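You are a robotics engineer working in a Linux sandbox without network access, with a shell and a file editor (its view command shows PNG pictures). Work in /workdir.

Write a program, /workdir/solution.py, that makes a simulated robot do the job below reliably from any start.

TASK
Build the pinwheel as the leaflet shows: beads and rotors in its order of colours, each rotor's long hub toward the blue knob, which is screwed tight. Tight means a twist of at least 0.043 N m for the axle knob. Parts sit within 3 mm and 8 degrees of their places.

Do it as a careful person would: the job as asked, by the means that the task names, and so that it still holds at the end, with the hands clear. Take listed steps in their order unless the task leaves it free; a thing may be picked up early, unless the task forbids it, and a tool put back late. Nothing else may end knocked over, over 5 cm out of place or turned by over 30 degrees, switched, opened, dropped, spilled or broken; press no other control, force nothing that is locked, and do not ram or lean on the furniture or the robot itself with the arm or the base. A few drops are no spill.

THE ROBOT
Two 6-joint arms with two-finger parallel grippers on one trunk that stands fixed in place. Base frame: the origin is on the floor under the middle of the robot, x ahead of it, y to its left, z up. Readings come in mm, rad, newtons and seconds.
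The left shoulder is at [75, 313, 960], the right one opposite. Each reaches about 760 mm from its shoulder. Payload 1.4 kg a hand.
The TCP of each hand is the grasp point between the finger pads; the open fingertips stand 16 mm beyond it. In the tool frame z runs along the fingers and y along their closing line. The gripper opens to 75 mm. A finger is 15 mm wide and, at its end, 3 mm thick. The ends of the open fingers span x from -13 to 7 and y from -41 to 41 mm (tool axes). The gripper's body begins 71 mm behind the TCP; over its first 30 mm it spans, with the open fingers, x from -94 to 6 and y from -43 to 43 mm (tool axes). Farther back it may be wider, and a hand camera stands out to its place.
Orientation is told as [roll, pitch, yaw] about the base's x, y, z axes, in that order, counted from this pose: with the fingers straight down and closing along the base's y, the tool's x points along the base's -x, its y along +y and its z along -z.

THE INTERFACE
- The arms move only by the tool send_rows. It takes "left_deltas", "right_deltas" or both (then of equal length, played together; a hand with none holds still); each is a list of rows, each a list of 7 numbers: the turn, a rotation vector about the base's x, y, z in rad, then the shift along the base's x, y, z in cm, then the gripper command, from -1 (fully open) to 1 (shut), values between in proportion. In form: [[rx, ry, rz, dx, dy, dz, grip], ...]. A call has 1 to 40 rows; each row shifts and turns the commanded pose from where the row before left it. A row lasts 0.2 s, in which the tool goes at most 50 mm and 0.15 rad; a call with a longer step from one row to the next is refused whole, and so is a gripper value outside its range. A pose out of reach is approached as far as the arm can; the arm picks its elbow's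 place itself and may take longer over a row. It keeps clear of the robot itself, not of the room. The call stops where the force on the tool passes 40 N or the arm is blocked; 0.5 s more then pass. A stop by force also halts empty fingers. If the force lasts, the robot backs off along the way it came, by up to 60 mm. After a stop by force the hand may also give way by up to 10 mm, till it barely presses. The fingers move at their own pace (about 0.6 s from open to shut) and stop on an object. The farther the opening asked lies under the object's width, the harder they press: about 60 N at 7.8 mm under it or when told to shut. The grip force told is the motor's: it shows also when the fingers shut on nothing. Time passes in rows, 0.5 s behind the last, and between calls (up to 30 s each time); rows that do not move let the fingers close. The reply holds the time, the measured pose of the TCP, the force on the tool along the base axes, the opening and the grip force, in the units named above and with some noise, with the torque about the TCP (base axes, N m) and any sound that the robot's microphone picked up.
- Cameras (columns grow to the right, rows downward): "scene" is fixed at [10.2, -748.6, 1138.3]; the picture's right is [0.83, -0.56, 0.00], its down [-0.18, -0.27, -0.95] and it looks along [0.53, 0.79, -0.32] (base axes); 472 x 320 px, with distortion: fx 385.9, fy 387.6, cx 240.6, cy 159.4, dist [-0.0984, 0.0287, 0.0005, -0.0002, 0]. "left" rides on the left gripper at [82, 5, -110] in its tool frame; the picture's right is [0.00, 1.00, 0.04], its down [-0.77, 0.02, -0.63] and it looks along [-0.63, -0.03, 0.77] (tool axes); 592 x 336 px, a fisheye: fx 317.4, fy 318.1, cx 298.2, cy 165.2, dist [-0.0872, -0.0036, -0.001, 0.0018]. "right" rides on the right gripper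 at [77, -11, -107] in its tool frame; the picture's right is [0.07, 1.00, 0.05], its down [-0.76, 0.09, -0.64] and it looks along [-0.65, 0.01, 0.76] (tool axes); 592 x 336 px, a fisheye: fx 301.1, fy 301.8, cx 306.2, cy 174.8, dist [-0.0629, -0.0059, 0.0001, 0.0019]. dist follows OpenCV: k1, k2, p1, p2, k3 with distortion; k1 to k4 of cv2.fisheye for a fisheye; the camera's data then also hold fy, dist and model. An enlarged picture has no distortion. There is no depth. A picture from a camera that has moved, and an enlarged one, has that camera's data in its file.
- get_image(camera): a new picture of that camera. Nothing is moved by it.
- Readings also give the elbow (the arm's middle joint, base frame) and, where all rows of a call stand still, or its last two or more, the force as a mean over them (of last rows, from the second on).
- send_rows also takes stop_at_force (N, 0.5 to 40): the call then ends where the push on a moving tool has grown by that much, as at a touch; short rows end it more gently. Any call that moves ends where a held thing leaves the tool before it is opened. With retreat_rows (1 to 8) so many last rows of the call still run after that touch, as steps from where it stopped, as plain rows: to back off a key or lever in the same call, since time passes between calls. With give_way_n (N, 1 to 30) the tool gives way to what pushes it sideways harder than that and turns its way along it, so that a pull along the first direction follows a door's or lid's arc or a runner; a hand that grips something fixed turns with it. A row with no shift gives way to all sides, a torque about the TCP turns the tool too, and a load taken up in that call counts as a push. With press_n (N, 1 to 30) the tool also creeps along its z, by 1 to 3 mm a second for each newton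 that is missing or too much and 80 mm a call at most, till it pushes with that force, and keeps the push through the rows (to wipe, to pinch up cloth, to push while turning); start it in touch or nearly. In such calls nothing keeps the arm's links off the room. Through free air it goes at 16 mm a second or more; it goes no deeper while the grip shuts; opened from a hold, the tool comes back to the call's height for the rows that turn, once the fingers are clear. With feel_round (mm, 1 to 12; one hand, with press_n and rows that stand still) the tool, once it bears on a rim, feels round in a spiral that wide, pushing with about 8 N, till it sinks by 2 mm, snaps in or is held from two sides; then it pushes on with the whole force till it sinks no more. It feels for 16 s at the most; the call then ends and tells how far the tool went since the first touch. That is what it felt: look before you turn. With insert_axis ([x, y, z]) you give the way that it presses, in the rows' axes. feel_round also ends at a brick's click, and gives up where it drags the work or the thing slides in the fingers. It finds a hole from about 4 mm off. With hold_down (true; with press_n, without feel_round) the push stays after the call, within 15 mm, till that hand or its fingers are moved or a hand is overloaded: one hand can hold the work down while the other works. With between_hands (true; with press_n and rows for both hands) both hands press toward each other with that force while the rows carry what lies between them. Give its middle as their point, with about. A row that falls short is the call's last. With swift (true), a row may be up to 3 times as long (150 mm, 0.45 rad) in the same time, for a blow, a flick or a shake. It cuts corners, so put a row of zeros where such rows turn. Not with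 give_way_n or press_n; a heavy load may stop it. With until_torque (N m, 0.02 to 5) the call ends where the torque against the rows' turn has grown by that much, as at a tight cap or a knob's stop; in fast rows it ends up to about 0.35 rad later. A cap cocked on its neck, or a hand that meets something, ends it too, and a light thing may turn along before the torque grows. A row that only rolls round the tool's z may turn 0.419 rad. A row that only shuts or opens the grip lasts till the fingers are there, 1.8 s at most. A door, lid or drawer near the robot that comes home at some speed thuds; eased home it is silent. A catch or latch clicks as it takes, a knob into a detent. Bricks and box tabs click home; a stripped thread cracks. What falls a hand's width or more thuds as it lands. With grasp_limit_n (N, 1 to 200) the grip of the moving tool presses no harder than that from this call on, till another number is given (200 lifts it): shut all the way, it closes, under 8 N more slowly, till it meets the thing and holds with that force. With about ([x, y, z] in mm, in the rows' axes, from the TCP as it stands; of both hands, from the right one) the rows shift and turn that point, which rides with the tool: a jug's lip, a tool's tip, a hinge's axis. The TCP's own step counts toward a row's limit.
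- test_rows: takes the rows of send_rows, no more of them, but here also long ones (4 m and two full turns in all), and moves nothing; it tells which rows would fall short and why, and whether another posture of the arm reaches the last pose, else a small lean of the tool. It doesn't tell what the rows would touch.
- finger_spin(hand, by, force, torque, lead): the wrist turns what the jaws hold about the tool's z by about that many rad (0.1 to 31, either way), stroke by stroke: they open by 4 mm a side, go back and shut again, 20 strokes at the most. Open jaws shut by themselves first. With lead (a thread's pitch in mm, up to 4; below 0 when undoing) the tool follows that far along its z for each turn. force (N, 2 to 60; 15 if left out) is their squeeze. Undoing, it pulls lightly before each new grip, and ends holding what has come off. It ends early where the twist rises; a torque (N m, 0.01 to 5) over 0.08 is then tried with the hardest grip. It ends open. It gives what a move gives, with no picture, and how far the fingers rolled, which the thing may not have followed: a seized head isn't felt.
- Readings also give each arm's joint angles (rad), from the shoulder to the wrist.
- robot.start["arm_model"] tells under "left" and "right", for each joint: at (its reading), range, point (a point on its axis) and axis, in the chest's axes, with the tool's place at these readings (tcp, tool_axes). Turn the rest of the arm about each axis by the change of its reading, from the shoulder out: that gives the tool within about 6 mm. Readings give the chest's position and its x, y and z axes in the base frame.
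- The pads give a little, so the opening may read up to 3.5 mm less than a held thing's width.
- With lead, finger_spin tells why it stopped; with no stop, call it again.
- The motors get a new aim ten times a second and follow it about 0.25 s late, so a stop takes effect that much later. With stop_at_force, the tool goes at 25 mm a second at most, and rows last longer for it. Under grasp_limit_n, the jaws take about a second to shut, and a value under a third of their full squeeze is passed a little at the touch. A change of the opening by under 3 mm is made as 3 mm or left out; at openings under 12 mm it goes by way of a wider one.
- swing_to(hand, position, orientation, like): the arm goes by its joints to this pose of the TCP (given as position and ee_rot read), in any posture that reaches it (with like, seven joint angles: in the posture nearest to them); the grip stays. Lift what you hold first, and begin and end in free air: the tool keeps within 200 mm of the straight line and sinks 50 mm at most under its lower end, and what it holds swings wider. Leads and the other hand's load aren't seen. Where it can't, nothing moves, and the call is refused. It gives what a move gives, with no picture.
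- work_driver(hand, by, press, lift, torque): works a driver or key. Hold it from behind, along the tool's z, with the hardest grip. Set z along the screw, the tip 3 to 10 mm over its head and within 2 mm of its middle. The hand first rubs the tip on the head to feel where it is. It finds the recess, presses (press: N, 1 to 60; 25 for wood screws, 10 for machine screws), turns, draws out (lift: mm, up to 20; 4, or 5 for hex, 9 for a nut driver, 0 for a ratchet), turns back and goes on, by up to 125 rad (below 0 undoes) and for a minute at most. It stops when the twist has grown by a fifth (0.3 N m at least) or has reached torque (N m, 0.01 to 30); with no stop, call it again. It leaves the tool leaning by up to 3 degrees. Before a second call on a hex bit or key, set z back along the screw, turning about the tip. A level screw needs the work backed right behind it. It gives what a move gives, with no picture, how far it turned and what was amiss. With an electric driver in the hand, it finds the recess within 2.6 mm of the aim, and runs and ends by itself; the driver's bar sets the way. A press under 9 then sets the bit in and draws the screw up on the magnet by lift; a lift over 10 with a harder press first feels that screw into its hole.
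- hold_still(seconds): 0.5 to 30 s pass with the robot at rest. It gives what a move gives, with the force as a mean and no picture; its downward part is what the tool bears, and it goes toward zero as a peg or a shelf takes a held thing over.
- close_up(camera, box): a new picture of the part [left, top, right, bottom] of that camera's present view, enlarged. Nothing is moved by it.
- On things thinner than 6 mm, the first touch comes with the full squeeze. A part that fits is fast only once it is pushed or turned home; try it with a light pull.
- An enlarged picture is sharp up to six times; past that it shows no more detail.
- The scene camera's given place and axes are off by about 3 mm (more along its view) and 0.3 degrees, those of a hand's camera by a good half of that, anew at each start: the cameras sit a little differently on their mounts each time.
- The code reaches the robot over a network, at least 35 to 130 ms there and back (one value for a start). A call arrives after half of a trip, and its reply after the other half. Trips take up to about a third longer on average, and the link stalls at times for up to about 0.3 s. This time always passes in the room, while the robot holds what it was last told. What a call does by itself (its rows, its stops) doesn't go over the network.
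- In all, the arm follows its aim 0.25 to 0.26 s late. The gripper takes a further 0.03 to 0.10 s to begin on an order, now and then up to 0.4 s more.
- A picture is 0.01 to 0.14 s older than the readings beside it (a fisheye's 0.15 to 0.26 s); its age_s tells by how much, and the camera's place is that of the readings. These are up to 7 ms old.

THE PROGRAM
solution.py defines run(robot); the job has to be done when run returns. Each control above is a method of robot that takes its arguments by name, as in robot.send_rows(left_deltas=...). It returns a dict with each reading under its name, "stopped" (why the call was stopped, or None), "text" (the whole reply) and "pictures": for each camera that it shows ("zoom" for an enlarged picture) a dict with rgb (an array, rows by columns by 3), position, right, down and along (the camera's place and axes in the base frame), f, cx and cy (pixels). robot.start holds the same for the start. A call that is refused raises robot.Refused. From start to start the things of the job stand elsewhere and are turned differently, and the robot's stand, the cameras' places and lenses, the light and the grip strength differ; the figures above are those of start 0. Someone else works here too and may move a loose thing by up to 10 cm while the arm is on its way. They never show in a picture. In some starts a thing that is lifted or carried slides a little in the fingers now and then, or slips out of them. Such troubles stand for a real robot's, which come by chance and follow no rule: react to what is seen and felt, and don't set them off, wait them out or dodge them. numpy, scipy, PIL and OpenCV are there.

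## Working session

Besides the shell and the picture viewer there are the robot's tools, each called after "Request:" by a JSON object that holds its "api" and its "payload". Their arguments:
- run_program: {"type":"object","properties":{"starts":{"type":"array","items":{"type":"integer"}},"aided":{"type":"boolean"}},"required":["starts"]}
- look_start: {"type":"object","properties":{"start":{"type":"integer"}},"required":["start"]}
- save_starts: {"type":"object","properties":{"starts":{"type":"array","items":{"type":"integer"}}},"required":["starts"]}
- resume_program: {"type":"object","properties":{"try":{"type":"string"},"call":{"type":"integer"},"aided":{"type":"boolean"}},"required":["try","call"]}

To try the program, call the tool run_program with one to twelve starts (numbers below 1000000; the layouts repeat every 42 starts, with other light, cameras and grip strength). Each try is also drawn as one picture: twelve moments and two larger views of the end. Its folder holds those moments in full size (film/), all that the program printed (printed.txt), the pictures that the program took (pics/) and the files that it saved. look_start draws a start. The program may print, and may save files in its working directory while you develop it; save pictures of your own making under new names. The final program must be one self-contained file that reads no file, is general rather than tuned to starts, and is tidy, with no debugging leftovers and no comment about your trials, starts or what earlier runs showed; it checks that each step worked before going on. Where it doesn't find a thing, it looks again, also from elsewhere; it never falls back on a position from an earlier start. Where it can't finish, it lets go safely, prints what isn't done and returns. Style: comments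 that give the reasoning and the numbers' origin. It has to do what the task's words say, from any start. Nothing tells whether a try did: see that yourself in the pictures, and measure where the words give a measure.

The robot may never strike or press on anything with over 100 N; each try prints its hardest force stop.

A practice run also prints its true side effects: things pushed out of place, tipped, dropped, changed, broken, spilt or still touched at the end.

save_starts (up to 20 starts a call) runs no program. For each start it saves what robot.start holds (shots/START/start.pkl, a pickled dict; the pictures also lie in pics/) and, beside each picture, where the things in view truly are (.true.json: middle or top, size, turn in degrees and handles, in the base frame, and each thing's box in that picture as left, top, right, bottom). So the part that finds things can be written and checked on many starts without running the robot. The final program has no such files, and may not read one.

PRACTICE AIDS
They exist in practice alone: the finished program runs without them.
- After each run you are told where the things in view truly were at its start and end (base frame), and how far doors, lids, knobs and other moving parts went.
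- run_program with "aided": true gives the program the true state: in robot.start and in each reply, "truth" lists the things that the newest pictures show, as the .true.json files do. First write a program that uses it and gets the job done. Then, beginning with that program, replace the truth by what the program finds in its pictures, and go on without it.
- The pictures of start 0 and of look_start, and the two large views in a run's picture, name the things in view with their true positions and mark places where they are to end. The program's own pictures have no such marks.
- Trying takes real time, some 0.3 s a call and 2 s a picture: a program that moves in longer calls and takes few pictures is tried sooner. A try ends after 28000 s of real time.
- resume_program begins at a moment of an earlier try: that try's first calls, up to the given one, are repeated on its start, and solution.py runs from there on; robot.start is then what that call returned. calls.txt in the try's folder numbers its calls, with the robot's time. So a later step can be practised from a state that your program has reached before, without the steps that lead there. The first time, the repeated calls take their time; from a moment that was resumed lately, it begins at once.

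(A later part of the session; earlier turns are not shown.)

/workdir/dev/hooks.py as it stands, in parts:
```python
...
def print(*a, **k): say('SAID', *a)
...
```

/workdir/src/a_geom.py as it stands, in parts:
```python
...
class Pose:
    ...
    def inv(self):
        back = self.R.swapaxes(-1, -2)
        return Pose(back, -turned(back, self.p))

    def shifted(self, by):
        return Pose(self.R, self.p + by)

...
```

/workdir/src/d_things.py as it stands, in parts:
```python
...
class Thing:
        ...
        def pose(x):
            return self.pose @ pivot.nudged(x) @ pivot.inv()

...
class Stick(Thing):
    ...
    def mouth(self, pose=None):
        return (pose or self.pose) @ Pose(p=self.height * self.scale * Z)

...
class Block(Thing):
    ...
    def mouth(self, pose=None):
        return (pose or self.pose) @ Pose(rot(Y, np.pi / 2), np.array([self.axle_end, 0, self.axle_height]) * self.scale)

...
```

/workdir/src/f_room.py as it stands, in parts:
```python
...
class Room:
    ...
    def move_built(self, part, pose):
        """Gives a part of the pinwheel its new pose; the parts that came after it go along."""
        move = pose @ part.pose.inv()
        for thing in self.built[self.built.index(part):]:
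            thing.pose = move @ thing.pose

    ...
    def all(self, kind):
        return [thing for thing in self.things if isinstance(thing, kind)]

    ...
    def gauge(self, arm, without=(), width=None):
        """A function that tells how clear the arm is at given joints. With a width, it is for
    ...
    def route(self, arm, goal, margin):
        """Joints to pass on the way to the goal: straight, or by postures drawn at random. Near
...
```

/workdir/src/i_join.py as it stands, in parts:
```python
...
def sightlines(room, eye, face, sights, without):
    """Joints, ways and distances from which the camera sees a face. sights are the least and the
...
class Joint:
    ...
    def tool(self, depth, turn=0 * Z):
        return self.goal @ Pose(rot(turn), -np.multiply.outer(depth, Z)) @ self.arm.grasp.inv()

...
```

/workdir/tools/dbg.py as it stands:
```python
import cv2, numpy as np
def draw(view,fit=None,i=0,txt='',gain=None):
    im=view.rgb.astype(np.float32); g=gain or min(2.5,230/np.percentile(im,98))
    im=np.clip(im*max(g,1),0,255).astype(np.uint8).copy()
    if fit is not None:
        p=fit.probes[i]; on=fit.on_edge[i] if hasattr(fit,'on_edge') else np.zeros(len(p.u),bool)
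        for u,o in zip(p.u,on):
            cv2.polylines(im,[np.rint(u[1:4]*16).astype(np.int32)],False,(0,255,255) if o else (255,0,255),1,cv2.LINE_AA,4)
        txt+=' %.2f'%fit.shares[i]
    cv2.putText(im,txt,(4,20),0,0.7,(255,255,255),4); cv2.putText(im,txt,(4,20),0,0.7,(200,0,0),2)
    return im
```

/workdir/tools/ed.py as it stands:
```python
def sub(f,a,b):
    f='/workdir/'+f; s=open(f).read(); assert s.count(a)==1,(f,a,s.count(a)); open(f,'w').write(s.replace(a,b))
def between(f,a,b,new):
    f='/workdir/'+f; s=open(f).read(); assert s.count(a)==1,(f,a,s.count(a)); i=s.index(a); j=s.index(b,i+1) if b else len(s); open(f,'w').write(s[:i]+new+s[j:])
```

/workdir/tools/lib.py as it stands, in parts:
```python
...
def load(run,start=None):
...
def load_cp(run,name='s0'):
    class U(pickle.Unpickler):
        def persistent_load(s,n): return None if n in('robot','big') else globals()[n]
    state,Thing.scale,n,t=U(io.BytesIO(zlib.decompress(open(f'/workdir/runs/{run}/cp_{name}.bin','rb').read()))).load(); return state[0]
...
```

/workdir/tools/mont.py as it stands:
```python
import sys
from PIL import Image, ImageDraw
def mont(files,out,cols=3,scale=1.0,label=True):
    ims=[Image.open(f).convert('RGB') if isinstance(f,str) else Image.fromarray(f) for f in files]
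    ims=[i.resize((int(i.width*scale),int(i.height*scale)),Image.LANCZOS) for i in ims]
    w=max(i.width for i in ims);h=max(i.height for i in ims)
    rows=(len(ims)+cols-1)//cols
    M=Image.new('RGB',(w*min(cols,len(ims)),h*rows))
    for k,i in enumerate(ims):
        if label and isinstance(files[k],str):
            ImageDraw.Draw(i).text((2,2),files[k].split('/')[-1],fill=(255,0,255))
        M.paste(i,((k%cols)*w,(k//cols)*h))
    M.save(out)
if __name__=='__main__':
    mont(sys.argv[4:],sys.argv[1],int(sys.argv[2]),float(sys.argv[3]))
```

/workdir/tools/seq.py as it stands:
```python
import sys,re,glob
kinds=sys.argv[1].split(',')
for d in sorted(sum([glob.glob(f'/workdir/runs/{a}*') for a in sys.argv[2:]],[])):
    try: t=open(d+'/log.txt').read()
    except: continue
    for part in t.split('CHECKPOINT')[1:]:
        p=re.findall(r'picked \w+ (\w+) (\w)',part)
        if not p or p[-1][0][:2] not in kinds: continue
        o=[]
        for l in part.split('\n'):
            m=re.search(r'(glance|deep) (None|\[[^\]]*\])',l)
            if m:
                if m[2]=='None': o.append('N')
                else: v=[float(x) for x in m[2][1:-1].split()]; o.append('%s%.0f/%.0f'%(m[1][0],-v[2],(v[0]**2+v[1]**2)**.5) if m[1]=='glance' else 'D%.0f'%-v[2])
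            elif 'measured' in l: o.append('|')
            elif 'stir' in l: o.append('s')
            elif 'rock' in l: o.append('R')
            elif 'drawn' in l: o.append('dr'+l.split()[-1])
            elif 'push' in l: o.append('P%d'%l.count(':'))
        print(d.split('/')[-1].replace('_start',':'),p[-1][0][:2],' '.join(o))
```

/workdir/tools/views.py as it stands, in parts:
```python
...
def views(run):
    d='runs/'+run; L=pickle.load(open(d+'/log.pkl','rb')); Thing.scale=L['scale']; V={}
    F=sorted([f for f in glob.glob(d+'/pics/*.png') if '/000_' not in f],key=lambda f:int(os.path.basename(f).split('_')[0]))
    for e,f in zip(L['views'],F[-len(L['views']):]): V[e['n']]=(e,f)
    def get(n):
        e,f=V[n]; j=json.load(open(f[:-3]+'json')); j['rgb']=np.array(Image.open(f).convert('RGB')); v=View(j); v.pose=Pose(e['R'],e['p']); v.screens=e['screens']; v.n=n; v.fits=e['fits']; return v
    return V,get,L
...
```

```bash
cd /workdir && cut -c1-200 runs/050_start42/log.txt | head -90
```

```text
[434  900] CHECKPOINT s5
[442  918] picked yellow spacer left [-4.1  0.  18.3] [ 0.3 -0.  -0.9] w 13.7 15.6 cost 1.8
[454  953] picked yellow spacer right [ 2.4 -0.  17.8] [-0.2 -0.  -1. ] w 14.4 15.6 cost 3.3
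[462  973]   measured host [-0.4 -1.5  0.5] [ 0.6  0.3 -0.1] grasp [ 1.1 -0.4 -0.2] [0.1 0.6 0. ]
[470  982]   glance [-1.1  4.8 -1.9] believed [ 1.3  0.6 -3.3]
[470  982]      stir
[473  990]   glance [-2.7  4.7 -4.2] believed [-0.3 -0.5 -5.3]
[480 1010]   measured host [ 0.2  0.1 -1.1] [ 0.4 -0.1 -0.2] grasp [-0.5  1.7 -0.2] [-0.5 -0.2 -0.1]
[488 1018]   glance [-1.   1.4 -3.6] believed [ 0.3  0.1 -2.4]
[491 1022]   deep [-1.2  4.3 -9.4] believed [  1.5   1.6 -18.5]
[491 1022]      rock
[495 1034]   deep [ -1.7   5.  -17.2] believed [ -0.5  -0.3 -17.5]
[502 1048]   measured host [ 0.6 -0.2  0.4] [-0.1  0.3  0.4] grasp [-0.6  0.5  0.3] [ 0.7 -0.3  0.2]
[511 1058]   glance [-3.7 -6.9 -1.8] believed [-0.2 -1.3 -2.8]
[511 1058]      stir
[523 1086]   glance [-5.2 -5.1  0.3] believed [-1.6 -0.8 -4. ]
[530 1099]   measured host [-0.2  0.9  0.1] [-0.1 -0.3 -0.4] grasp [ 1.1 -2.6 -0.1] [-0.3  0.2 -0.1]
[539 1108]   glance [-0.4 -1.  -5.2] believed [ 1.2  0.2 -4.7]
[542 1112]   deep [ -0.4  -0.9 -17.2] believed [  0.5   0.2 -16.9]
[542 1112]   ok [(' foot', [577.0, -6.0, 760.0], -73.0, 0)]
[550 1127]   measured host [-0.4 -0.3  0.1] [-0.1  0.1 -0.3] grasp [ 0.8  0.4 -0.4] [0.2 0.2 0.1]
[558 1135]   glance [ 2.9 -2.2 -2.9] believed [ 1.9  1.8 -4. ]
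[561 1139]   deep [ -0.9   1.  -18.1] believed [ -0.    0.9 -18.1]
[561 1139]   ok [(' foot', [577.0, -6.0, 760.0], -73.0, 0)]
[562 1142] SAID the yellow spacer isn't seen at the brown block; starting that step afresh
[578 1191] picked yellow spacer right [ 2.2  0.  16.8] [-0.2  0.  -1. ] w 14.4 15.6 cost 3.2
[586 1208]   measured host [ 0.5 -0.5 -0.9] [ 0.  -0.4  0.7] grasp [ 3.2 -0.9  2. ] [-0.3  0.7 -0.1]
[594 1216]   glance [1.4 1.9 0.3] believed [ 3.3  1.4 -4.9]
[594 1216]      stir
[597 1224]   glance [-1.4  7.3 -2.5] believed [ 0.1  1.2 -4.6]
[604 1235]   measured host [-0.6 -0.2  1.5] [ 2.6  1.4 -0.2] grasp [-2.8  0.6 -1.8] [ 0.2 -0.2  0.1]
[613 1245]   glance None believed [ 1.7 -1.1 -2.8]
[613 1245]      stir
[616 1253]   glance None believed [ 0.2 -0.9 -4.5]
[626 1276]   measured host [ 0.2 -1.1 -0.5] [-2.1 -1.   0.1] grasp [ 0.9 -1.   0.6] [ 0.1 -0.4  0. ]
[635 1285]   glance [ 1.6 -4.2 -3.7] believed [ 1.5 -1.3 -3.9]
[638 1289]   deep [  1.7  -2.1 -18.6] believed [  1.6   0.6 -18.8]
[638 1289]   ok [(' foot', [577.0, -6.0, 760.0], -73.0, 0)]
[646 1300]   measured host [-0.2  1.4 -0.4] [-0.2 -0.4 -0.8] grasp [-0.4  1.   0.3] [0.2 0.3 0. ]
[654 1309]   glance [-3.2  4.9 -2.2] believed [ 1.  -0.6 -3.6]
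[654 1309]      stir
[657 1317]   glance [-2.7  5.1 -3.4] believed [ 0.6  0.3 -4.6]
[658 1320] SAID the yellow spacer isn't seen at the brown block; starting that step afresh
[675 1366] picked yellow spacer right [ 2.   0.  17.7] [-0.2  0.  -1. ] w 14.4 15.6 cost 3.2
[683 1385]   measured host [ 0.4  0.5 -0.8] [-0.3  0.2  0.6] grasp [ 2.4 -0.8  0.6] [0.1 0.5 0. ]
[694 1402]   glance None believed [-1.   1.2 -2.8]
[694 1402]      stir
[697 1410]   glance [ 1.  -0.3 -6.2] believed [ 0.3  0.2 -5.4]
[700 1414]   deep [ -1.9   0.6 -19.7] believed [ -2.2   0.3 -18.4]
[700 1414]   ok [(' foot', [577.0, -6.0, 760.0], -73.0, 0)]
[707 1423]   measured host [-0.6 -1.   0.8] [2.8 1.2 0.3] grasp [-1.8 -0.4 -1. ] [ 0.2 -0.3  0.1]
[716 1433]   glance [-0.4  2.4 -2.7] believed [ 1.3 -0.1 -3.7]
[719 1437]   deep [ -2.1   5.3 -18. ] believed [  0.1  -0.3 -18.6]
[719 1437]      rock
[723 1449]   deep [ -3.    4.1 -17.7] believed [ -1.1  -0.5 -18.3]
[730 1461]   measured host [ 0.5 -1.6  0.2] [-0.2 -0.5  0.4] grasp [-0.2 -0.9 -0.2] [-0.3  0.  -0.1]
[738 1470]   glance None believed [-1.3 -0.4 -2.8]
[738 1470]      stir
[741 1478]   glance [-2.8 -1.5 -4.4] believed [-1.7  0.  -3.9]
[744 1482]   deep [-2.  -2.3 -9.6] believed [  0.8   0.8 -19. ]
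[744 1482]      rock
[748 1494]   deep [ -1.6  -1.8 -17.9] believed [ -0.9  -1.2 -18.2]
[748 1494]   ok [(' foot', [577.0, -6.0, 760.0], -73.0, 0)]
[755 1511]   measured host [ 0.5  1.7 -0.2] [ 0.5  0.7 -0.7] grasp [0.4 2.7 1.2] [0. 0. 0.]
[763 1519]   glance [-5.1 -1.2 -0.2] believed [ 0.   1.6 -3. ]
[763 1519]      stir
[766 1528]   glance [-3.4 -1.  -4.4] believed [-0.4  2.7 -4. ]
[769 1531]   deep [ -0.3  -0.6 -17.4] believed [ -0.1   2.2 -17.3]
[769 1531]   ok [(' foot', [577.0, -6.0, 760.0], -73.0, 0)]
[776 1545]   measured host [-0.8 -0.7 -1. ] [-0.  -0.5  1.1] grasp [ 0.3 -1.8 -0.6] [0.1 0.4 0. ]
[785 1555]   glance [ 1.4  4.5 -6. ] believed [ 2.   0.6 -4.3]
[788 1558]   deep [  1.5   2.2 -18.2] believed [  1.8   0.9 -18.7]
[788 1558]   ok [(' foot', [577.0, -6.0, 760.0], -73.0, 0)]
[789 1562] SAID the yellow spacer isn't seen at the brown block; starting that step afresh
[807 1611] picked yellow spacer right [ 3.3  0.  18.6] [-0.2 -0.  -1. ] w 14.4 15.6 cost 3.2
[815 1629]   measured host [0.3 1.1 1.1] [ 0.1  0.4 -1. ] grasp [ 0.2 -0.7  0. ] [0.3 0.5 0.1]
[823 1638]   glance [ 1.5 -0.7 -3.9] believed [ 1.7  0.6 -3.9]
[826 1641]   deep [ -0.1   1.8 -16.7] believed [  0.7   2.9 -17.9]
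[826 1641]   ok [(' foot', [577.0, -6.0, 760.0], -73.0, 0)]
[833 1654]   measured host [-0.3  1.3  0.2] [0.8 0.5 0.2] grasp [-0.5 -0.2 -0. ] [-0.1 -0.2 -0. ]
[841 1662]   glance [ 2.8  2.3 -3.2] believed [ 1.1 -0.3 -3.1]
[844 1666]   deep [  1.9   1.5 -17.5] believed [  1.5   1.9 -18.8]
[844 1666]   ok [(' foot', [577.0, -6.0, 760.0], -73.0, 0)]
[851 1679]   measured host [-0.4 -0.6  0.4] [-0.8 -0.4 -0. ] grasp [-0.3 -0.4 -0.9] [ 0.3 -0.1  0.1]
[859 1687]   glance [-0.4  5.3 -3. ] believed [ 1.4 -0.6 -4.5]
[859 1687]      stir
[862 1696]   glance [-2.2  4.1 -3.4] believed [-0.2 -0.6 -4.6]
[865 1699]   deep [ -0.8   3.8 -17.8] believed [ -0.    1.  -18.6]
[865 1699]   ok [(' foot', [577.0, -6.0, 760.0], -73.0, 0)]
[872 1718]   measured host [-0.   0.4 -0.2] [-0.3 -0.1  0. ] grasp [-0.1  0.1  0.6] [ 0.1 -0.1  0. ]
```

View /workdir/runs/050_start42/film.png

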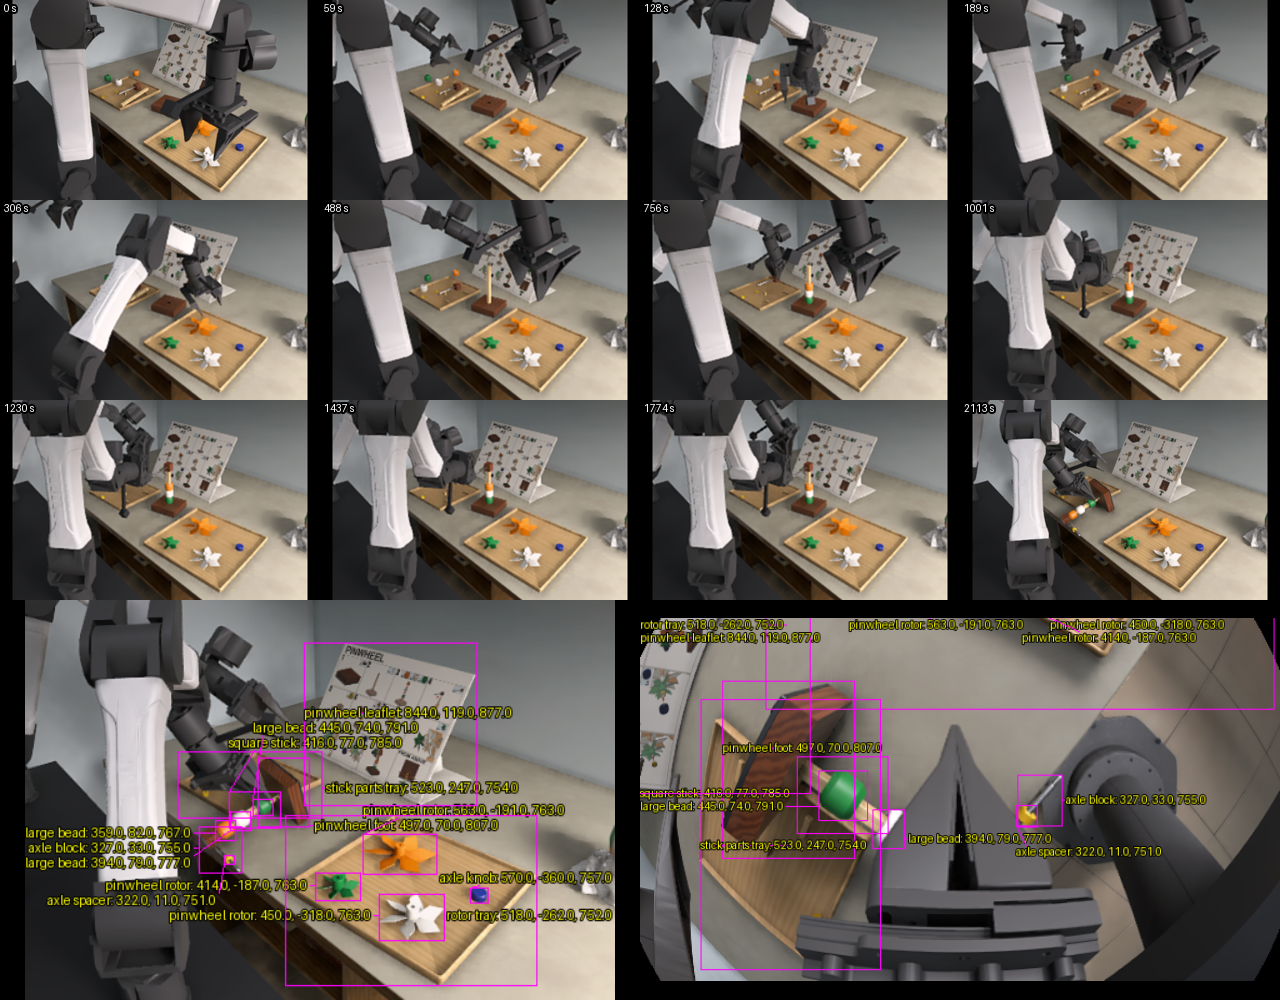

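```bash
cd /workdir; cut -c1-200 runs/050_start42/log.txt | tail -n +91 | grep -v "^  " | tail -50; python tools/seq.py sp,ro 050; tail -8 runs/050_start42/calls.txt | cut -c1-300
```

```text
[922 1786]   deep [ -0.8  -2.5 -17.3] believed [ -0.    2.  -17.2]
[922 1786]   ok [(' foot', [577.0, -6.0, 760.0], -73.0, 0)]
[930 1797]   measured host [-1.3  2.5 -0.2] [-0.3 -0.2  0.3] grasp [0.5 1.8 0.5] [-0.1  0.3 -0. ]
[938 1806]   glance [-2.4  7.1 -2. ] believed [-0.3 -0.8 -3.8]
[938 1806]      stir
[941 1814]   glance [-2.   4.4 -3.4] believed [ 0.6 -0.7 -5.3]
[944 1818]   deep [  0.3   5.7 -16.7] believed [  1.5   0.7 -18.3]
[944 1818]      rock
[948 1830]   deep [ -1.    5.6 -16.8] believed [  0.4  -0.9 -18.3]
[955 1841]   measured host [ 0.8 -1.2 -0.2] [-0.3 -0.2 -0.2] grasp [ 0.7 -0.1  0. ] [0.3 0.1 0.1]
[963 1849]   glance [ 0.1  2.8 -1.6] believed [ 1.9  2.1 -2.8]
[963 1849]      stir
[966 1858]   glance [-3.2  5.1 -2.7] believed [-0.6  2.  -4. ]
[973 1871]   measured host [0.8 3.1 0.6] [-2.9 -1.3 -0.3] grasp [-0.9  1.3 -0.6] [-0.3  0.1 -0.1]
[982 1881]   glance [-1.6 -1.6 -3.8] believed [ 2.1 -0.5 -3.6]
[985 1885]   deep [  0.4   0.  -19.5] believed [  1.6   1.1 -18.8]
[985 1885]   ok [(' foot', [577.0, -6.0, 760.0], -73.0, 0)]
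[986 1888] SAID the yellow spacer isn't seen at the brown block; starting that step afresh
[1004 1937] picked yellow spacer right [ 3.9 -0.  19.3] [-0.3  0.  -0.9] w 14.4 15.6 cost 3.5
[1012 1954]   measured host [ 6.1  2.7 -0.1] [-0.   0.  -1.1] grasp [-0.4  0.6  1.5] [-0.1 -0.1 -0.1]
[1021 1964]   glance [ 0.4 -3.5  0.4] believed [-0.8  0.1 -2.7]
[1021 1964]      stir
[1024 1972]   glance [ 1.  -0.1 -1.9] believed [ 1.5  1.2 -4.9]
[1027 1976]   deep [ -0.2   3.  -15.2] believed [  0.3   1.  -16.7]
[1027 1976]   ok [(' foot', [577.0, -6.0, 760.0], -73.0, 0)]
[1034 1989]   measured host [14.4  2.7  0.7] [-1.2 -0.5  0.6] grasp [ 0.4  0.3 -0.8] [0.3 0.2 0.1]
[1043 1999]   glance [1.7 1.3 0. ] believed [-0.9  0.2 -1.6]
[1043 1999]      stir
[1049 2012]   glance None believed [ 0.9  0.3 -3.4]
[1057 2026]   measured host [33.9  7.1  4.6] [ 0.1  0.2 -0.6] grasp [ 1.   0.2 -1.6] [0.1 0.1 0. ]
[1074 2048]   glance [ 2.1  1.  -0.7] believed [ 0.8  0.8 -0.5]
[1074 2048]      stir
[1077 2057]   glance [-1.9 -0.4 -4.7] believed [-1.   1.1 -1.5]
[1080 2060]   deep [ 3.2  3.7 -8.6] believed [ 0.8  1.7 -8.6]
[1080 2060]      rock
[1083 2067]   deep [ -2.6  10.9 -33.1] believed [ -4.3  12.4 -29.9]
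[1100 2100] SAID the yellow spacer isn't seen at the brown block; starting that step afresh
[1101 2109] STOPPED stopped in row 25 (right hand): the force on the tool passed its limit at 5
[1101 2109] Traceback (most recent call last):
<run_path>.Trouble: the yellow spacer isn't seen at the brown block

During handling of the above exception, another exception occurred:

Traceback (most recent call last):
<run_path>.Trouble: the right arm was stopped: stopped in row 25 (right hand): the force on the tool passed its limit at 55 N (the readings are from after the stop) (hand on the other arm); the comman

[1101 2109] SAID The pinwheel isn't finished: the right arm was stopped: stopped in row 25 (right hand): the force on the tool passed its limit at 55 N (the readings are from after the stop) (hand on 
[1102 2113] STOPPED stopped in row 13 (right hand): the held thing left the tool; the commanded
[1102 2113] SAID The hands couldn't be taken clear: the yellow spacer slipped out of the fingers.
[1102 2113] real 2822 s, cpu 73 s
050:42 sp | g2/5 s g4/5 | g4/2 D9 R D17 | g2/8 s g-0/7 | g5/1 D17 | g3/4 D18 | g-0/2 s g2/7 | N s N | g4/4 D19 | g2/6 s g3/6 | N s g6/1 D20 | g3/2 D18 R D18 | N s g4/3 D10 R D18 | g0/5 s g4/4 D17 | g6/5 D18 | g4/2 D17 | g3/4 D18 | g3/5 s g3/5 D18 | g3/1 D16 | g4/1 D18 | g2/6 s g4/1 D17 | g2/7 s g3/5 D17 R D17 | g2/3 s g3/6 | g4/2 D20 | g-0/4 s g2/1 D15 | g-0/2 s N | g1/2 s g5/2 D9 R D33 | | |
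1095 2095.0 s send_rows
1096 2095.5 s close_up
1097 2096.0 s close_up
1098 2099.7 s send_rows
1099 2100.2 s close_up
1100 2100.7 s close_up
1101 2108.9 s send_rows
1102 2113.3 s send_rows
```

```bash
cd /workdir && sed -n '/^\[986/,$p' runs/050_start42/log.txt | cut -c1-220 | head -80; cat > /tmp/w.py <<'EOF'
exec(open('/workdir/tools/lib.py').read())
L=pickle.load(open('runs/050_start42/log.pkl','rb')); room=load_cp('050_start42','s5')
for n,side,st,aim,read,w in L['wrench']:
    if n>=1004:
        a=getattr(room,side); print(n,side[0],st,read,'aim-read',(aim-read).round(3),a.tool(read).p.round(0),w[:3])
EOF
python /tmp/w.py | grep " r "
```

```text
[986 1888] SAID the yellow spacer isn't seen at the brown block; starting that step afresh
[1004 1937] picked yellow spacer right [ 3.9 -0.  19.3] [-0.3  0.  -0.9] w 14.4 15.6 cost 3.5
[1012 1954]   measured host [ 6.1  2.7 -0.1] [-0.   0.  -1.1] grasp [-0.4  0.6  1.5] [-0.1 -0.1 -0.1]
[1021 1964]   glance [ 0.4 -3.5  0.4] believed [-0.8  0.1 -2.7]
[1021 1964]      stir
[1024 1972]   glance [ 1.  -0.1 -1.9] believed [ 1.5  1.2 -4.9]
[1027 1976]   deep [ -0.2   3.  -15.2] believed [  0.3   1.  -16.7]
[1027 1976]   ok [(' foot', [577.0, -6.0, 760.0], -73.0, 0)]
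[1034 1989]   measured host [14.4  2.7  0.7] [-1.2 -0.5  0.6] grasp [ 0.4  0.3 -0.8] [0.3 0.2 0.1]
[1043 1999]   glance [1.7 1.3 0. ] believed [-0.9  0.2 -1.6]
[1043 1999]      stir
[1049 2012]   glance None believed [ 0.9  0.3 -3.4]
[1057 2026]   measured host [33.9  7.1  4.6] [ 0.1  0.2 -0.6] grasp [ 1.   0.2 -1.6] [0.1 0.1 0. ]
[1074 2048]   glance [ 2.1  1.  -0.7] believed [ 0.8  0.8 -0.5]
[1074 2048]      stir
[1077 2057]   glance [-1.9 -0.4 -4.7] believed [-1.   1.1 -1.5]
[1080 2060]   deep [ 3.2  3.7 -8.6] believed [ 0.8  1.7 -8.6]
[1080 2060]      rock
[1083 2067]   deep [ -2.6  10.9 -33.1] believed [ -4.3  12.4 -29.9]
[1100 2100] SAID the yellow spacer isn't seen at the brown block; starting that step afresh
[1101 2109] STOPPED stopped in row 25 (right hand): the force on the tool passed its limit at 5
[1101 2109] Traceback (most recent call last):
  File "solution.py", line 2125, in mount
    return join(room, thing, host, depth * Thing.scale)
  File "solution.py", line 2117, in join
    if not kind(room, arm, host, spins[cost.argmin()]).complete(depth):
           ~~~~~~~~~~~~~~~~~~~~~~~~~~~~~~~~~~~~~~~~~~~~~~~~~~~~^^^^^^^
  File "solution.py", line 1763, in complete
    self.put_on(depth)
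    ~~~~~~~~~~~^^^^^^^
  File "solution.py", line 2339, in po
    s.enter(1.2, s.go_on); say('  ok', tr('foot')); s.stand_off()
    ~~~~~~~^^^^^^^^^^^^^^
  File "solution.py", line 1732, in enter
    self.measure()
    ~~~~~~~~~~~~^^
  File "solution.py", line 2281, in me
    h, g = s.host.mouth(), s.arm.grasp; _me(s); say('  measured host', dd(h, s.host.mouth()), 'grasp', dd(g, s.arm.grasp))
                                        ~~~^^^
  File "solution.py", line 1670, in measure
    raise Trouble(f"the {self.thing} isn't seen at the {self.host}")
<run_path>.Trouble: the yellow spacer isn't seen at the brown block

During handling of the above exception, another exception occurred:

Traceback (most recent call last):
  File "solution.py", line 2321, in build
    for thing, host, depth in ST[len(room.built) - 1:LAST]: mount(room, thing, host, depth); room.built.append(thing)
                                                            ~~~~~^^^^^^^^^^^^^^^^^^^^^^^^^^
  File "solution.py", line 2313, in mount
    def mount(room, *a): checkpoint('s%d' % (len(room.built) - 1), (room, list(ST))); _mount(room, *a)
                                                                                      ~~~~~~^^^^^^^^^^
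  File "solution.py", line 2132, in mount
    set_down(room, holder)
    ~~~~~~~~^^^^^^^^^^^^^^
  File "solution.py", line 2107, in set_down
    put(room, arm, best[1])
    ~~~^^^^^^^^^^^^^^^^^^^^
  File "solution.py", line 1561, in put
    room.go(arm, arm.joints(tool.shifted(HOVER * Z)))
    ~~~~~~~^^^^^^^^^^^^^^^^^^^^^^^^^^^^^^^^^^^^^^^^^^
  File "solution.py", line 1213, in go
    raise Trouble(f"the {arm.side} arm was stopped: {stopped}")
<run_path>.Trouble: the right arm was stopped: stopped in row 25 (right hand): the force on the tool passed its limit at 55 N (the readings are from after the stop) (hand on the other arm); the commanded pose is now the 

[1101 2109] SAID The pinwheel isn't finished: the right arm was stopped: stopped in row 25 (right hand): the force on the tool passed its limit at 55 N (the readings are from after the stop) (hand on the other arm); the 
[1102 2113] STOPPED stopped in row 13 (right hand): the held thing left the tool; the commanded
[1102 2113] SAID The hands couldn't be taken clear: the yellow spacer slipped out of the fingers.
[1102 2113] real 2822 s, cpu 73 s
1004 r False [ 0.88  0.74  1.62  0.84 -0.35 -1.46] aim-read [ 0.   -0.01 -0.    0.    0.   -0.01] [387. -63. 815.] [ 0.5  0.4 -2.1]
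1005 r False [ 0.74  0.13  2.42 -0.62 -0.43  0.16] aim-read [ 0.   -0.01  0.   -0.01 -0.01  0.01] [425. -54. 938.] [ 2.1  3.1 -1. ]
1006 r False [ 0.73  0.17  2.38 -0.65 -0.42  0.16] aim-read [-0.    0.   -0.01  0.    0.01 -0.01] [437. -48. 939.] [-2.4 -2.4  0.1]
1013 r False [ 0.72  0.2   2.33 -0.62 -0.44  0.17] aim-read [ 0.    0.   -0.01  0.02 -0.02  0.01] [445. -47. 940.] [-2.4 -2.3  0.7]
1014 r False [ 0.74  0.17  2.37 -0.62 -0.44  0.16] aim-read [ 0.   -0.   -0.    0.   -0.01  0.  ] [435. -48. 939.] [ 1.9  0.9 -0.6]
1015 r False [ 0.73  0.19  2.35 -0.62 -0.45  0.16] aim-read [-0.    0.   -0.01  0.   -0.    0.  ] [441. -48. 940.] [-2.3 -1.4  0.6]
1016 r False [ 0.72  0.2   2.34 -0.62 -0.44  0.16] aim-read [ 0.    0.   -0.01  0.01 -0.01  0.  ] [444. -48. 939.] [-2.4 -2.   1.1]
1017 r False [ 0.72  0.2   2.33 -0.62 -0.44  0.16] aim-read [ 0.    0.   -0.01  0.01 -0.01  0.  ] [447. -46. 941.] [-2.7 -2.7  0.3]
1018 r False [ 0.72  0.21  2.32 -0.62 -0.44  0.16] aim-read [ 0.    0.   -0.01  0.01 -0.01  0.  ] [450. -45. 941.] [-3.  -2.1  0.6]
1019 r False [ 0.72  0.23  2.3  -0.62 -0.44  0.16] aim-read [ 0.   -0.   -0.01  0.01 -0.01  0.  ] [454. -44. 940.] [-3.4 -1.6  1.2]
1022 r False [ 0.71  0.23  2.29 -0.62 -0.44  0.16] aim-read [ 0.   -0.   -0.    0.01 -0.01  0.  ] [456. -42. 942.] [-0.7 -1.1 -1. ]
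1025 r False [ 0.69  0.27  2.24 -0.6  -0.41  0.15] aim-read [ 0.    0.   -0.01  0.02  0.   -0.01] [468. -39. 942.] [-3.2 -2.2  1.2]
1028 r False [ 0.73  0.2   2.34 -0.63 -0.45  0.16] aim-read [ 0.   -0.01 -0.01  0.   -0.01  0.01] [443. -45. 942.] [ 3.7  1.7 -0.3]
1035 r False [ 0.7   0.25  2.26 -0.61 -0.41  0.12] aim-read [-0.    0.   -0.01  0.02  0.01 -0.01] [465. -42. 942.] [-3.  -0.7  0.3]
1036 r False [ 0.71  0.22  2.3  -0.61 -0.41  0.12] aim-read [ 0.   -0.01  0.   -0.   -0.01  0.  ] [454. -44. 942.] [ 2.9  1.6 -1.4]
1037 r False [ 0.7   0.23  2.29 -0.61 -0.41  0.12] aim-read [-0.    0.   -0.01  0.   -0.01  0.  ] [458. -45. 941.] [-3.1 -2.3  1. ]
1038 r False [ 0.7   0.24  2.28 -0.61 -0.41  0.12] aim-read [ 0.    0.   -0.01  0.   -0.01  0.  ] [461. -44. 942.] [-3.4 -1.9  0.5]
1039 r False [ 0.7   0.24  2.27 -0.61 -0.41  0.12] aim-read [-0.    0.01 -0.01  0.   -0.    0.  ] [463. -43. 944.] [-2.9 -2.1  0.3]
1040 r False [ 0.69  0.25  2.26 -0.61 -0.41  0.12] aim-read [ 0.    0.01 -0.01  0.   -0.01  0.  ] [465. -43. 943.] [-2.9 -1.7  0.3]
1041 r False [ 0.69  0.27  2.25 -0.61 -0.41  0.12] aim-read [ 0.    0.   -0.01  0.   -0.01  0.  ] [468. -42. 941.] [-3.7 -1.3  1.1]
1044 r False [ 0.69  0.27  2.24 -0.62 -0.4   0.12] aim-read [ 0.   -0.   -0.    0.01 -0.01  0.  ] [470. -41. 943.] [ 2.3  1.8 -1.6]
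1050 r False [ 0.7   0.25  2.27 -0.61 -0.41  0.13] aim-read [ 0.   -0.01  0.    0.02 -0.01  0.01] [463. -42. 942.] [ 3.4  2.1 -2. ]
1051 r False [ 0.7   0.23  2.28 -0.61 -0.41  0.13] aim-read [ 0.   -0.   -0.    0.   -0.01  0.  ] [458. -42. 943.] [ 2.5  1.3 -1.6]
1058 r False [ 0.67  0.35  2.14 -0.61 -0.41  0.13] aim-read [-0.    0.01 -0.01 -0.   -0.    0.  ] [497. -36. 947.] [-3.8 -1.8 -0.1]
1059 r False [ 0.64  0.37  2.08 -0.55 -0.36  0.11] aim-read [-0.    0.   -0.01  0.02  0.   -0.01] [507. -34. 947.] [-2.9 -3.8  0.2]
1060 r False [ 0.65  0.34  2.11 -0.54 -0.37  0.11] aim-read [ 0.   -0.01  0.    0.   -0.    0.  ] [499. -34. 947.] [ 3.7  2.1 -2.1]
1061 r False [ 0.66  0.33  2.13 -0.54 -0.37  0.11] aim-read [ 0.   -0.01  0.   -0.   -0.01  0.  ] [494. -35. 947.] [ 2.9  1.9 -1.5]
1062 r False [ 0.65  0.33  2.12 -0.54 -0.37  0.11] aim-read [ 0.    0.   -0.01  0.   -0.01  0.  ] [497. -36. 949.] [-3.2 -2.3  0.3]
1063 r False [ 0.65  0.33  2.11 -0.54 -0.36  0.11] aim-read [ 0.    0.   -0.01  0.   -0.01  0.  ] [498. -35. 949.] [-3.6 -3.3  0.2]
1064 r False [ 0.65  0.34  2.11 -0.54 -0.37  0.11] aim-read [ 0.    0.   -0.01  0.   -0.01  0.  ] [499. -35. 949.] [-3.7 -2.   0.2]
1065 r False [ 0.65  0.34  2.11 -0.54 -0.37  0.11] aim-read [ 0.    0.   -0.01  0.   -0.    0.  ] [500. -36. 948.] [-2.1 -2.2  1.2]
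1066 r False [ 0.65  0.35  2.09 -0.54 -0.37  0.11] aim-read [ 0.    0.01 -0.01  0.   -0.01  0.  ] [503. -34. 948.] [-3.6 -2.   0.2]
1075 r False [ 0.65  0.36  2.09 -0.54 -0.36  0.11] aim-read [ 0.   -0.   -0.   -0.   -0.01  0.  ] [504. -33. 947.] [-0.7 -0.7 -0.8]
1078 r False [ 0.63  0.4   2.03 -0.52 -0.35  0.1 ] aim-read [ 0.    0.01 -0.01  0.01 -0.01 -0.01] [518. -30. 949.] [-3.8 -2.4  0.2]
1081 r False [ 0.57  0.55  1.57  0.01 -0.14  0.04] aim-read [ 0.    0.02 -0.01  0.11  0.03 -0.01] [557. -11. 952.] [-5.4 -3.6  9.2]
1084 r False [ 0.65  0.36  2.09 -0.55 -0.37  0.12] aim-read [ 0.   -0.01 -0.01 -0.01 -0.02  0.01] [504. -33. 948.] [ 4.3  2.2 -0.9]
1085 r False [ 0.65  0.33  2.12 -0.55 -0.37  0.12] aim-read [ 0.   -0.01 -0.    0.01 -0.01  0.  ] [496. -35. 948.] [ 4.1  2.9 -2. ]
1101 r True [ 0.94  0.52  1.69  0.41 -0.68 -0.81] aim-read [0. 0. 0. 0. 0. 0.] [426. -17. 921.] [ 2.3  0.2 -2. ]
```

```bash
cd /workdir && cat > /tmp/w.py <<'EOF'
import pickle,numpy as np
for r in ('050_start42','049_start42','049_start43'):
    L=pickle.load(open(f'runs/{r}/log.pkl','rb'))
    print(r,[(n[-5:],'%.0e'%abs(R@R.T-np.eye(3)).max()) for n,R,p in L['things']])
EOF
python /tmp/w.py; grep -n "move_built\|\.inv()" src/g_calibrate.py src/j_survey.py; cat src/j_survey.py
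```

```text
050_start42 [(' foot', '2e-13'), ('aflet', '2e-16'), ('ktray', '1e-16'), ('stick', '7e-13'), (' bead', '7e-13'), (' bead', '7e-13'), ('block', '7e-01'), ('pacer', '2e-15'), ('pacer', '2e-16'), (' tray', '2e-16'), ('rotor', '2e-16'), ('rotor', '1e-16'), ('rotor', '1e-16'), (' knob', '1e-16'), (' bead', '7e-13')]
049_start42 [(' foot', '7e-15'), ('aflet', '2e-16'), ('ktray', '1e-16'), ('stick', '5e-13'), (' bead', '5e-13'), (' bead', '5e-13'), ('block', '2e-03'), ('pacer', '2e-03'), ('pacer', '2e-03'), (' tray', '2e-16'), ('rotor', '2e-03'), ('rotor', '2e-03'), ('rotor', '2e-03'), (' knob', '2e-03'), (' bead', '5e-13')]
049_start43 [(' foot', '1e-15'), ('aflet', '2e-16'), ('ktray', '4e-17'), ('stick', '6e-13'), (' bead', '6e-13'), (' bead', '6e-13'), (' bead', '6e-13'), ('block', '1e-07'), ('pacer', '1e-07'), ('pacer', '1e-07'), (' tray', '2e-16'), ('rotor', '1e-07'), ('rotor', '1e-07'), ('rotor', '1e-07'), (' knob', '1e-07')]
src/g_calibrate.py:30:        seen = camera.inv() @ self.foot.pose
src/g_calibrate.py:44:        seen = view.pose.inv() @ squared_with(pose, self.foot.pose)
src/g_calibrate.py:55:            guesses.append((arm.pose @ arm.mount).inv() @ self.foot.pose)
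src/g_calibrate.py:56:        spread = np.std([Pose().step_to(guesses[-1].inv() @ g) for g in guesses], 0) + [1, 1, 1, 0.005, 0.005, 0.005]
src/g_calibrate.py:158:                return room.move_built(foot, foot.pose.stepped(step))
src/j_survey.py:12:    seen = camera.inv()(points)
src/j_survey.py:14:    shown &= ~Solids(arm.screens(arm.mount.inv())).hide(np.zeros(3), seen)
src/j_survey.py:66:    found = fit.pose @ lie.inv()


# ---------------------------------------------------------------- finding things

def overview(room, arm, low, high):
    """Pictures that between them show that part of the table, from near and from above where the arm can."""
    points = RANDOM.uniform([*low, room.table + 10], [*high, room.table + 10], (250, 3))
    q = RANDOM.uniform([-1.3, -0.4, 0.9, 0.7, -0.6, -1.9], [1.3, 1.0, 2.0, 1.45, 0.6, 1.9], (2500, 6))
    q = q[np.abs((arm.tool(q) @ arm.mount).p[:, 2] - room.table - 340) < 70]
    q = q[room.gauge(arm)(q) > 35]
    camera = arm.tool(q) @ arm.mount
    seen = camera.inv()(points)
    shown = arm.lens.inside(arm.lens.project(seen, Pose()), 20) & (unit(seen)[..., 2] > 0.65)
    shown &= ~Solids(arm.screens(arm.mount.inv())).hide(np.zeros(3), seen)
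    # A spot is shown the better the more pixels it gets; 1 is straight down from 400 mm.
    quality = shown * np.minimum(400 ** 2 * (camera.p[:, 2:] - room.table) / norm(seen) ** 3, 1)
    need, stops, views = np.ones(len(points)), [], []
    while len(stops) < 7 and (need ** 2).mean() > 0.015:
        best = (quality @ need ** 2).argmax()
        need *= 1 - 0.75 * quality[best]
        stops.append(q[best])
        quality[best] = 0
    while stops:
        if room.go_to_first(arm, [stops.pop(int(norm(stops - arm.q).argmin()))]) is not None:
            views.append(room.picture(arm, without=room.things))
    return views


def side_of(room, arm):
    """Two corners of the arm's side of the table, from the foot to the end of its reach."""
    x, y, _ = room.all(Foot)[0].pose.p
    out = y + arm.outward * 620
    return np.array([(170, min(y, out)), (x + 310, max(y, out))])


def try_places(room, thing, flat, count):
    """The free places at which the map shows the thing best; it is given the size seen there."""
    found = []
    for span in thing.spans:
        thing.span = span
        found += [(score, span, pose) for score, pose in flat.matches(thing.marks(), thing.turns, room.table + thing.raised)]
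    others = Solids([s for t in room.things if t is not thing and not isinstance(t, Tray) for s in t.solids()])
    found = [f for f in sorted(found, key=lambda f: -f[0]) if f[0] > 0.3 and others.distance(f[2].p + 10 * Z) > 0
             and (thing.raised or room.floor(f[2].p) == room.table)]
    for _, thing.span, pose in found[:count]:
        yield Pose(pose.R, [*pose.p[:2], room.floor(pose.p) if thing.raised else room.table])


def find_large(room, thing, flat):
    """For things that the overview shows well enough."""
    for thing.pose in try_places(room, thing, flat, 4):
        fit = thing.fit(flat.views[-7:], thing.lying_spread, 1.0)
        if fit.share > 0.6:
            thing.pose, thing.span = fit.pose, thing.span and thing.span * (1 + fit.x[6])
            return True
    return False


def fit_lying(thing, place, views):
    """The best fit among the ways that it may lie in at this place, and the place that this implies."""
    fits = []
    for lie in thing.lies():
        thing.pose = place @ lie
        fits.append((thing.fit(views, np.multiply(thing.lying_spread, 2), 0.7), lie))
    fit, lie = max(fits, key=lambda pair: pair[0].score)
    found = fit.pose @ lie.inv()
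    return fit, Pose(rot(Z, heading(found.x)), [*found.p[:2], place.p[2]])


def find_part(room, arm, thing, flat):
    """A place counts if the part's outline fits close-ups from two sides."""
    for place in try_places(room, thing, flat, 4):
        thing.pose = place @ thing.lies()[0]
        views, back, focus = [], heading(arm.stand.p - place.p), thing.focus()
        for side in (-1, 1):
            if not room.look_from(arm, focus, direction(back + side, 62 * DEG), 0.25, 190, room.all(Tray) + [thing]):
                break
            views.append(room.picture(arm, focus, [thing], 25))
            fit, place = fit_lying(thing, place, views)
            if not thing.is_seen(fit, views):
                break
        else:
            thing.pose, thing.spans = fit.pose, [thing.span]
            return True
    return False


def survey(room):
    """Each arm looks over its own side, first for what belongs there, and then for whatever is
    still missing. Large things come first, since bits of them may look like the small ones."""
    colours = "green", "white", "orange"
    left = [Leaflet(Pose()), StickTray(Pose()), Stick(Pose()), *(Bead(Pose(), c) for c in colours), Block(Pose()),
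            Spacer(Pose()), Spacer(Pose())]
    right = [left[0], Tray(Pose()), *(Rotor(Pose(), c) for c in colours), Knob(Pose())]
    views = []
    for arm, wanted in zip(room.arms * 3, [left, right] + [left + right[2:], right + left[2:]] * 2):
        wanted = [thing for thing in wanted if thing not in room.things]
        if not wanted:
            continue
        room.make_way(arm)
        low, high = side_of(room, arm)
        fine = Map(overview(room, arm, low, high), low, high, 2)
        views += fine.views
        coarse = Map(views, low - (0, 250), high + (0, 250), 4)
        for thing in wanted:
            if find_part(room, arm, thing, fine) if thing.raised else find_large(room, thing, coarse):
                room.things.append(thing)
            if room.all(Leaflet):
                room.unknown = [room.layer(35)]
    missing = [str(thing) for thing in left + right[1:] if thing not in room.things]
    if missing:
        raise Trouble("not found: " + ", ".join(missing))


def find_again(room, thing):
    """Looks round the place where it was, and then over the whole table."""
    near = min(room.arms, key=lambda arm: norm(arm.stand.p - thing.pose.p))
    was, middle = thing.pose, thing.points().mean(0)[:2]
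    for arm, bounds in [(near, (middle - 190, middle + 190))] + [(arm, side_of(room, arm)) for arm in (near, room.other(near))]:
        room.make_way(arm)
        if find_part(room, arm, thing, Map(overview(room, arm, *bounds), *bounds, 2)):
            return
    thing.pose = was
    raise Trouble(f"the {thing} is nowhere to be seen")


def read_leaflet(room):
    """The colours of the beads from the bottom up, and of the rotors from the block outward."""
    leaflet = room.all(Leaflet)[0]
    spots = leaflet.on_sheet(Leaflet.beads + Leaflet.rotors, leaflet.pose)
    for arm in room.arms * 2:
        room.make_way(arm)
        if not room.look_from(arm, spots, (leaflet.pose @ leaflet.sheet).z, 0.25, 350, [leaflet], 30):
            continue
        pose = leaflet.fit([room.picture(arm, without=[leaflet])], leaflet.lying_spread).pose
        view, orders = room.picture(arm, spots, margin=25), []
        for places, radius in ((Leaflet.beads, 2.5), (Leaflet.rotors, 4)):
            patches = [leaflet.on_sheet(place + ring(radius, 0)[:, :2], pose) for place in places]
            # Of the three colours, green is the least red and orange the most, by over 0.25 each.
            red = colour_axes(view.sample(view.project(patches)))[..., 1].mean(1)
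            if np.diff(np.sort(red)).min() > 0.12:
                orders.append([("green", "white", "orange")[rank] for rank in red.argsort().argsort()])
        if len(orders) == 2:
            return orders
    raise Trouble("the leaflet can't be read")
```

```bash
cd /workdir && cat > /tmp/e3.py <<'EOF'
exec(open('/workdir/tools/ed.py').read())
sub('src/f_room.py','''        move = pose @ part.pose.inv()
        for thing in self.built[self.built.index(part):]:
''','''        move, part.pose = pose @ part.pose.inv(), pose
        for thing in self.built[self.built.index(part) + 1:]:
''')
EOF
python /tmp/e3.py; cat > /tmp/w.py <<'EOF'
__name__='x'; exec(open('/workdir/tools/views.py').read())
V,get,L=views('050_start42'); room=load_cp('050_start42','s5')
blk=room.all(Block)[0]; sp=room.all(Spacer)[0]
def state(n):
    for k,side,st,aim,read,w in L['wrench']:
        if k<=n: getattr(room,side).read=read
for n in (454,462,470,502,542,561,562,657,658,788,789,985,986,1100,1101):
    state(n); a=room.right; a.width=14.4; a.held=None; e=room.left
    face=blk.mouth().shifted(0*Z)
    q,ways,far=sightlines(room,e,face,sp.sights,[sp,blk]); c=room.gauge(e)(q) if len(q) else np.zeros(0)
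    t=time.time(); ok=0
    for g in q[c>25][:6]:
        try: room.route(e,g,20); ok+=1
        except NoWay: pass
    print(n,'eye',e.read,'w',e.width,'clear %.0f'%room.gauge(e)(e.q),'views',len(q),(c>25).sum(),(c>15).sum(),'routes',ok,'%.1f s'%(time.time()-t))
EOF
python /tmp/w.py
```

```text
454 eye [ 0.3  -0.    1.49  1.28  0.04  0.01] w 36.6 clear 66 views 231 70 80 routes 6 0.1 s
462 eye [-0.3   0.6   2.07 -1.18 -1.05 -0.06] w 36.6 clear 28 views 228 113 134 routes 6 0.1 s
470 eye [-0.3   0.6   2.07 -1.18 -1.05 -0.06] w 36.6 clear 28 views 2 0 0 routes 0 0.0 s
502 eye [-0.22  0.9   1.64 -0.54 -1.45 -1.7 ] w 36.6 clear 36 views 240 108 133 routes 6 0.9 s
542 eye [-0.27  0.89  1.11  0.6  -1.23 -1.34] w 36.6 clear 32 views 1 0 0 routes 0 0.0 s
561 eye [-0.31  0.6   2.13 -1.27 -0.88 -0.24] w 36.6 clear 29 views 0 0 0 routes 0 0.0 s
562 eye [-0.31  0.6   2.13 -1.27 -0.88 -0.24] w 36.6 clear 31 views 236 105 132 routes 6 1.9 s
657 eye [-0.24  0.71  1.61  0.21 -1.4   0.52] w 36.6 clear 29 views 0 0 0 routes 0 0.0 s
658 eye [-0.24  0.71  1.61  0.21 -1.4   0.52] w 36.6 clear 29 views 253 126 149 routes 6 0.6 s
788 eye [-0.29  0.67  1.2   0.62 -0.94  0.75] w 36.6 clear 24 views 1 0 0 routes 0 0.0 s
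789 eye [-0.29  0.67  1.2   0.62 -0.94  0.75] w 36.6 clear 24 views 236 122 137 routes 6 0.1 s
985 eye [-0.32  0.84  1.1   1.36 -0.86 -1.81] w 36.6 clear 19 views 0 0 0 routes 0 0.0 s
986 eye [-0.32  0.84  1.1   1.36 -0.86 -1.81] w 36.6 clear 29 views 47 16 17 routes 6 0.7 s
1100 eye [-0.31  0.36  1.99 -0.19 -0.81  1.35] w 36.6 clear 50 views 116 51 60 routes 6 0.1 s
1101 eye [-0.31  0.36  1.99 -0.19 -0.81  1.35] w 36.6 clear -6 views 228 55 72 routes 6 0.1 s
```

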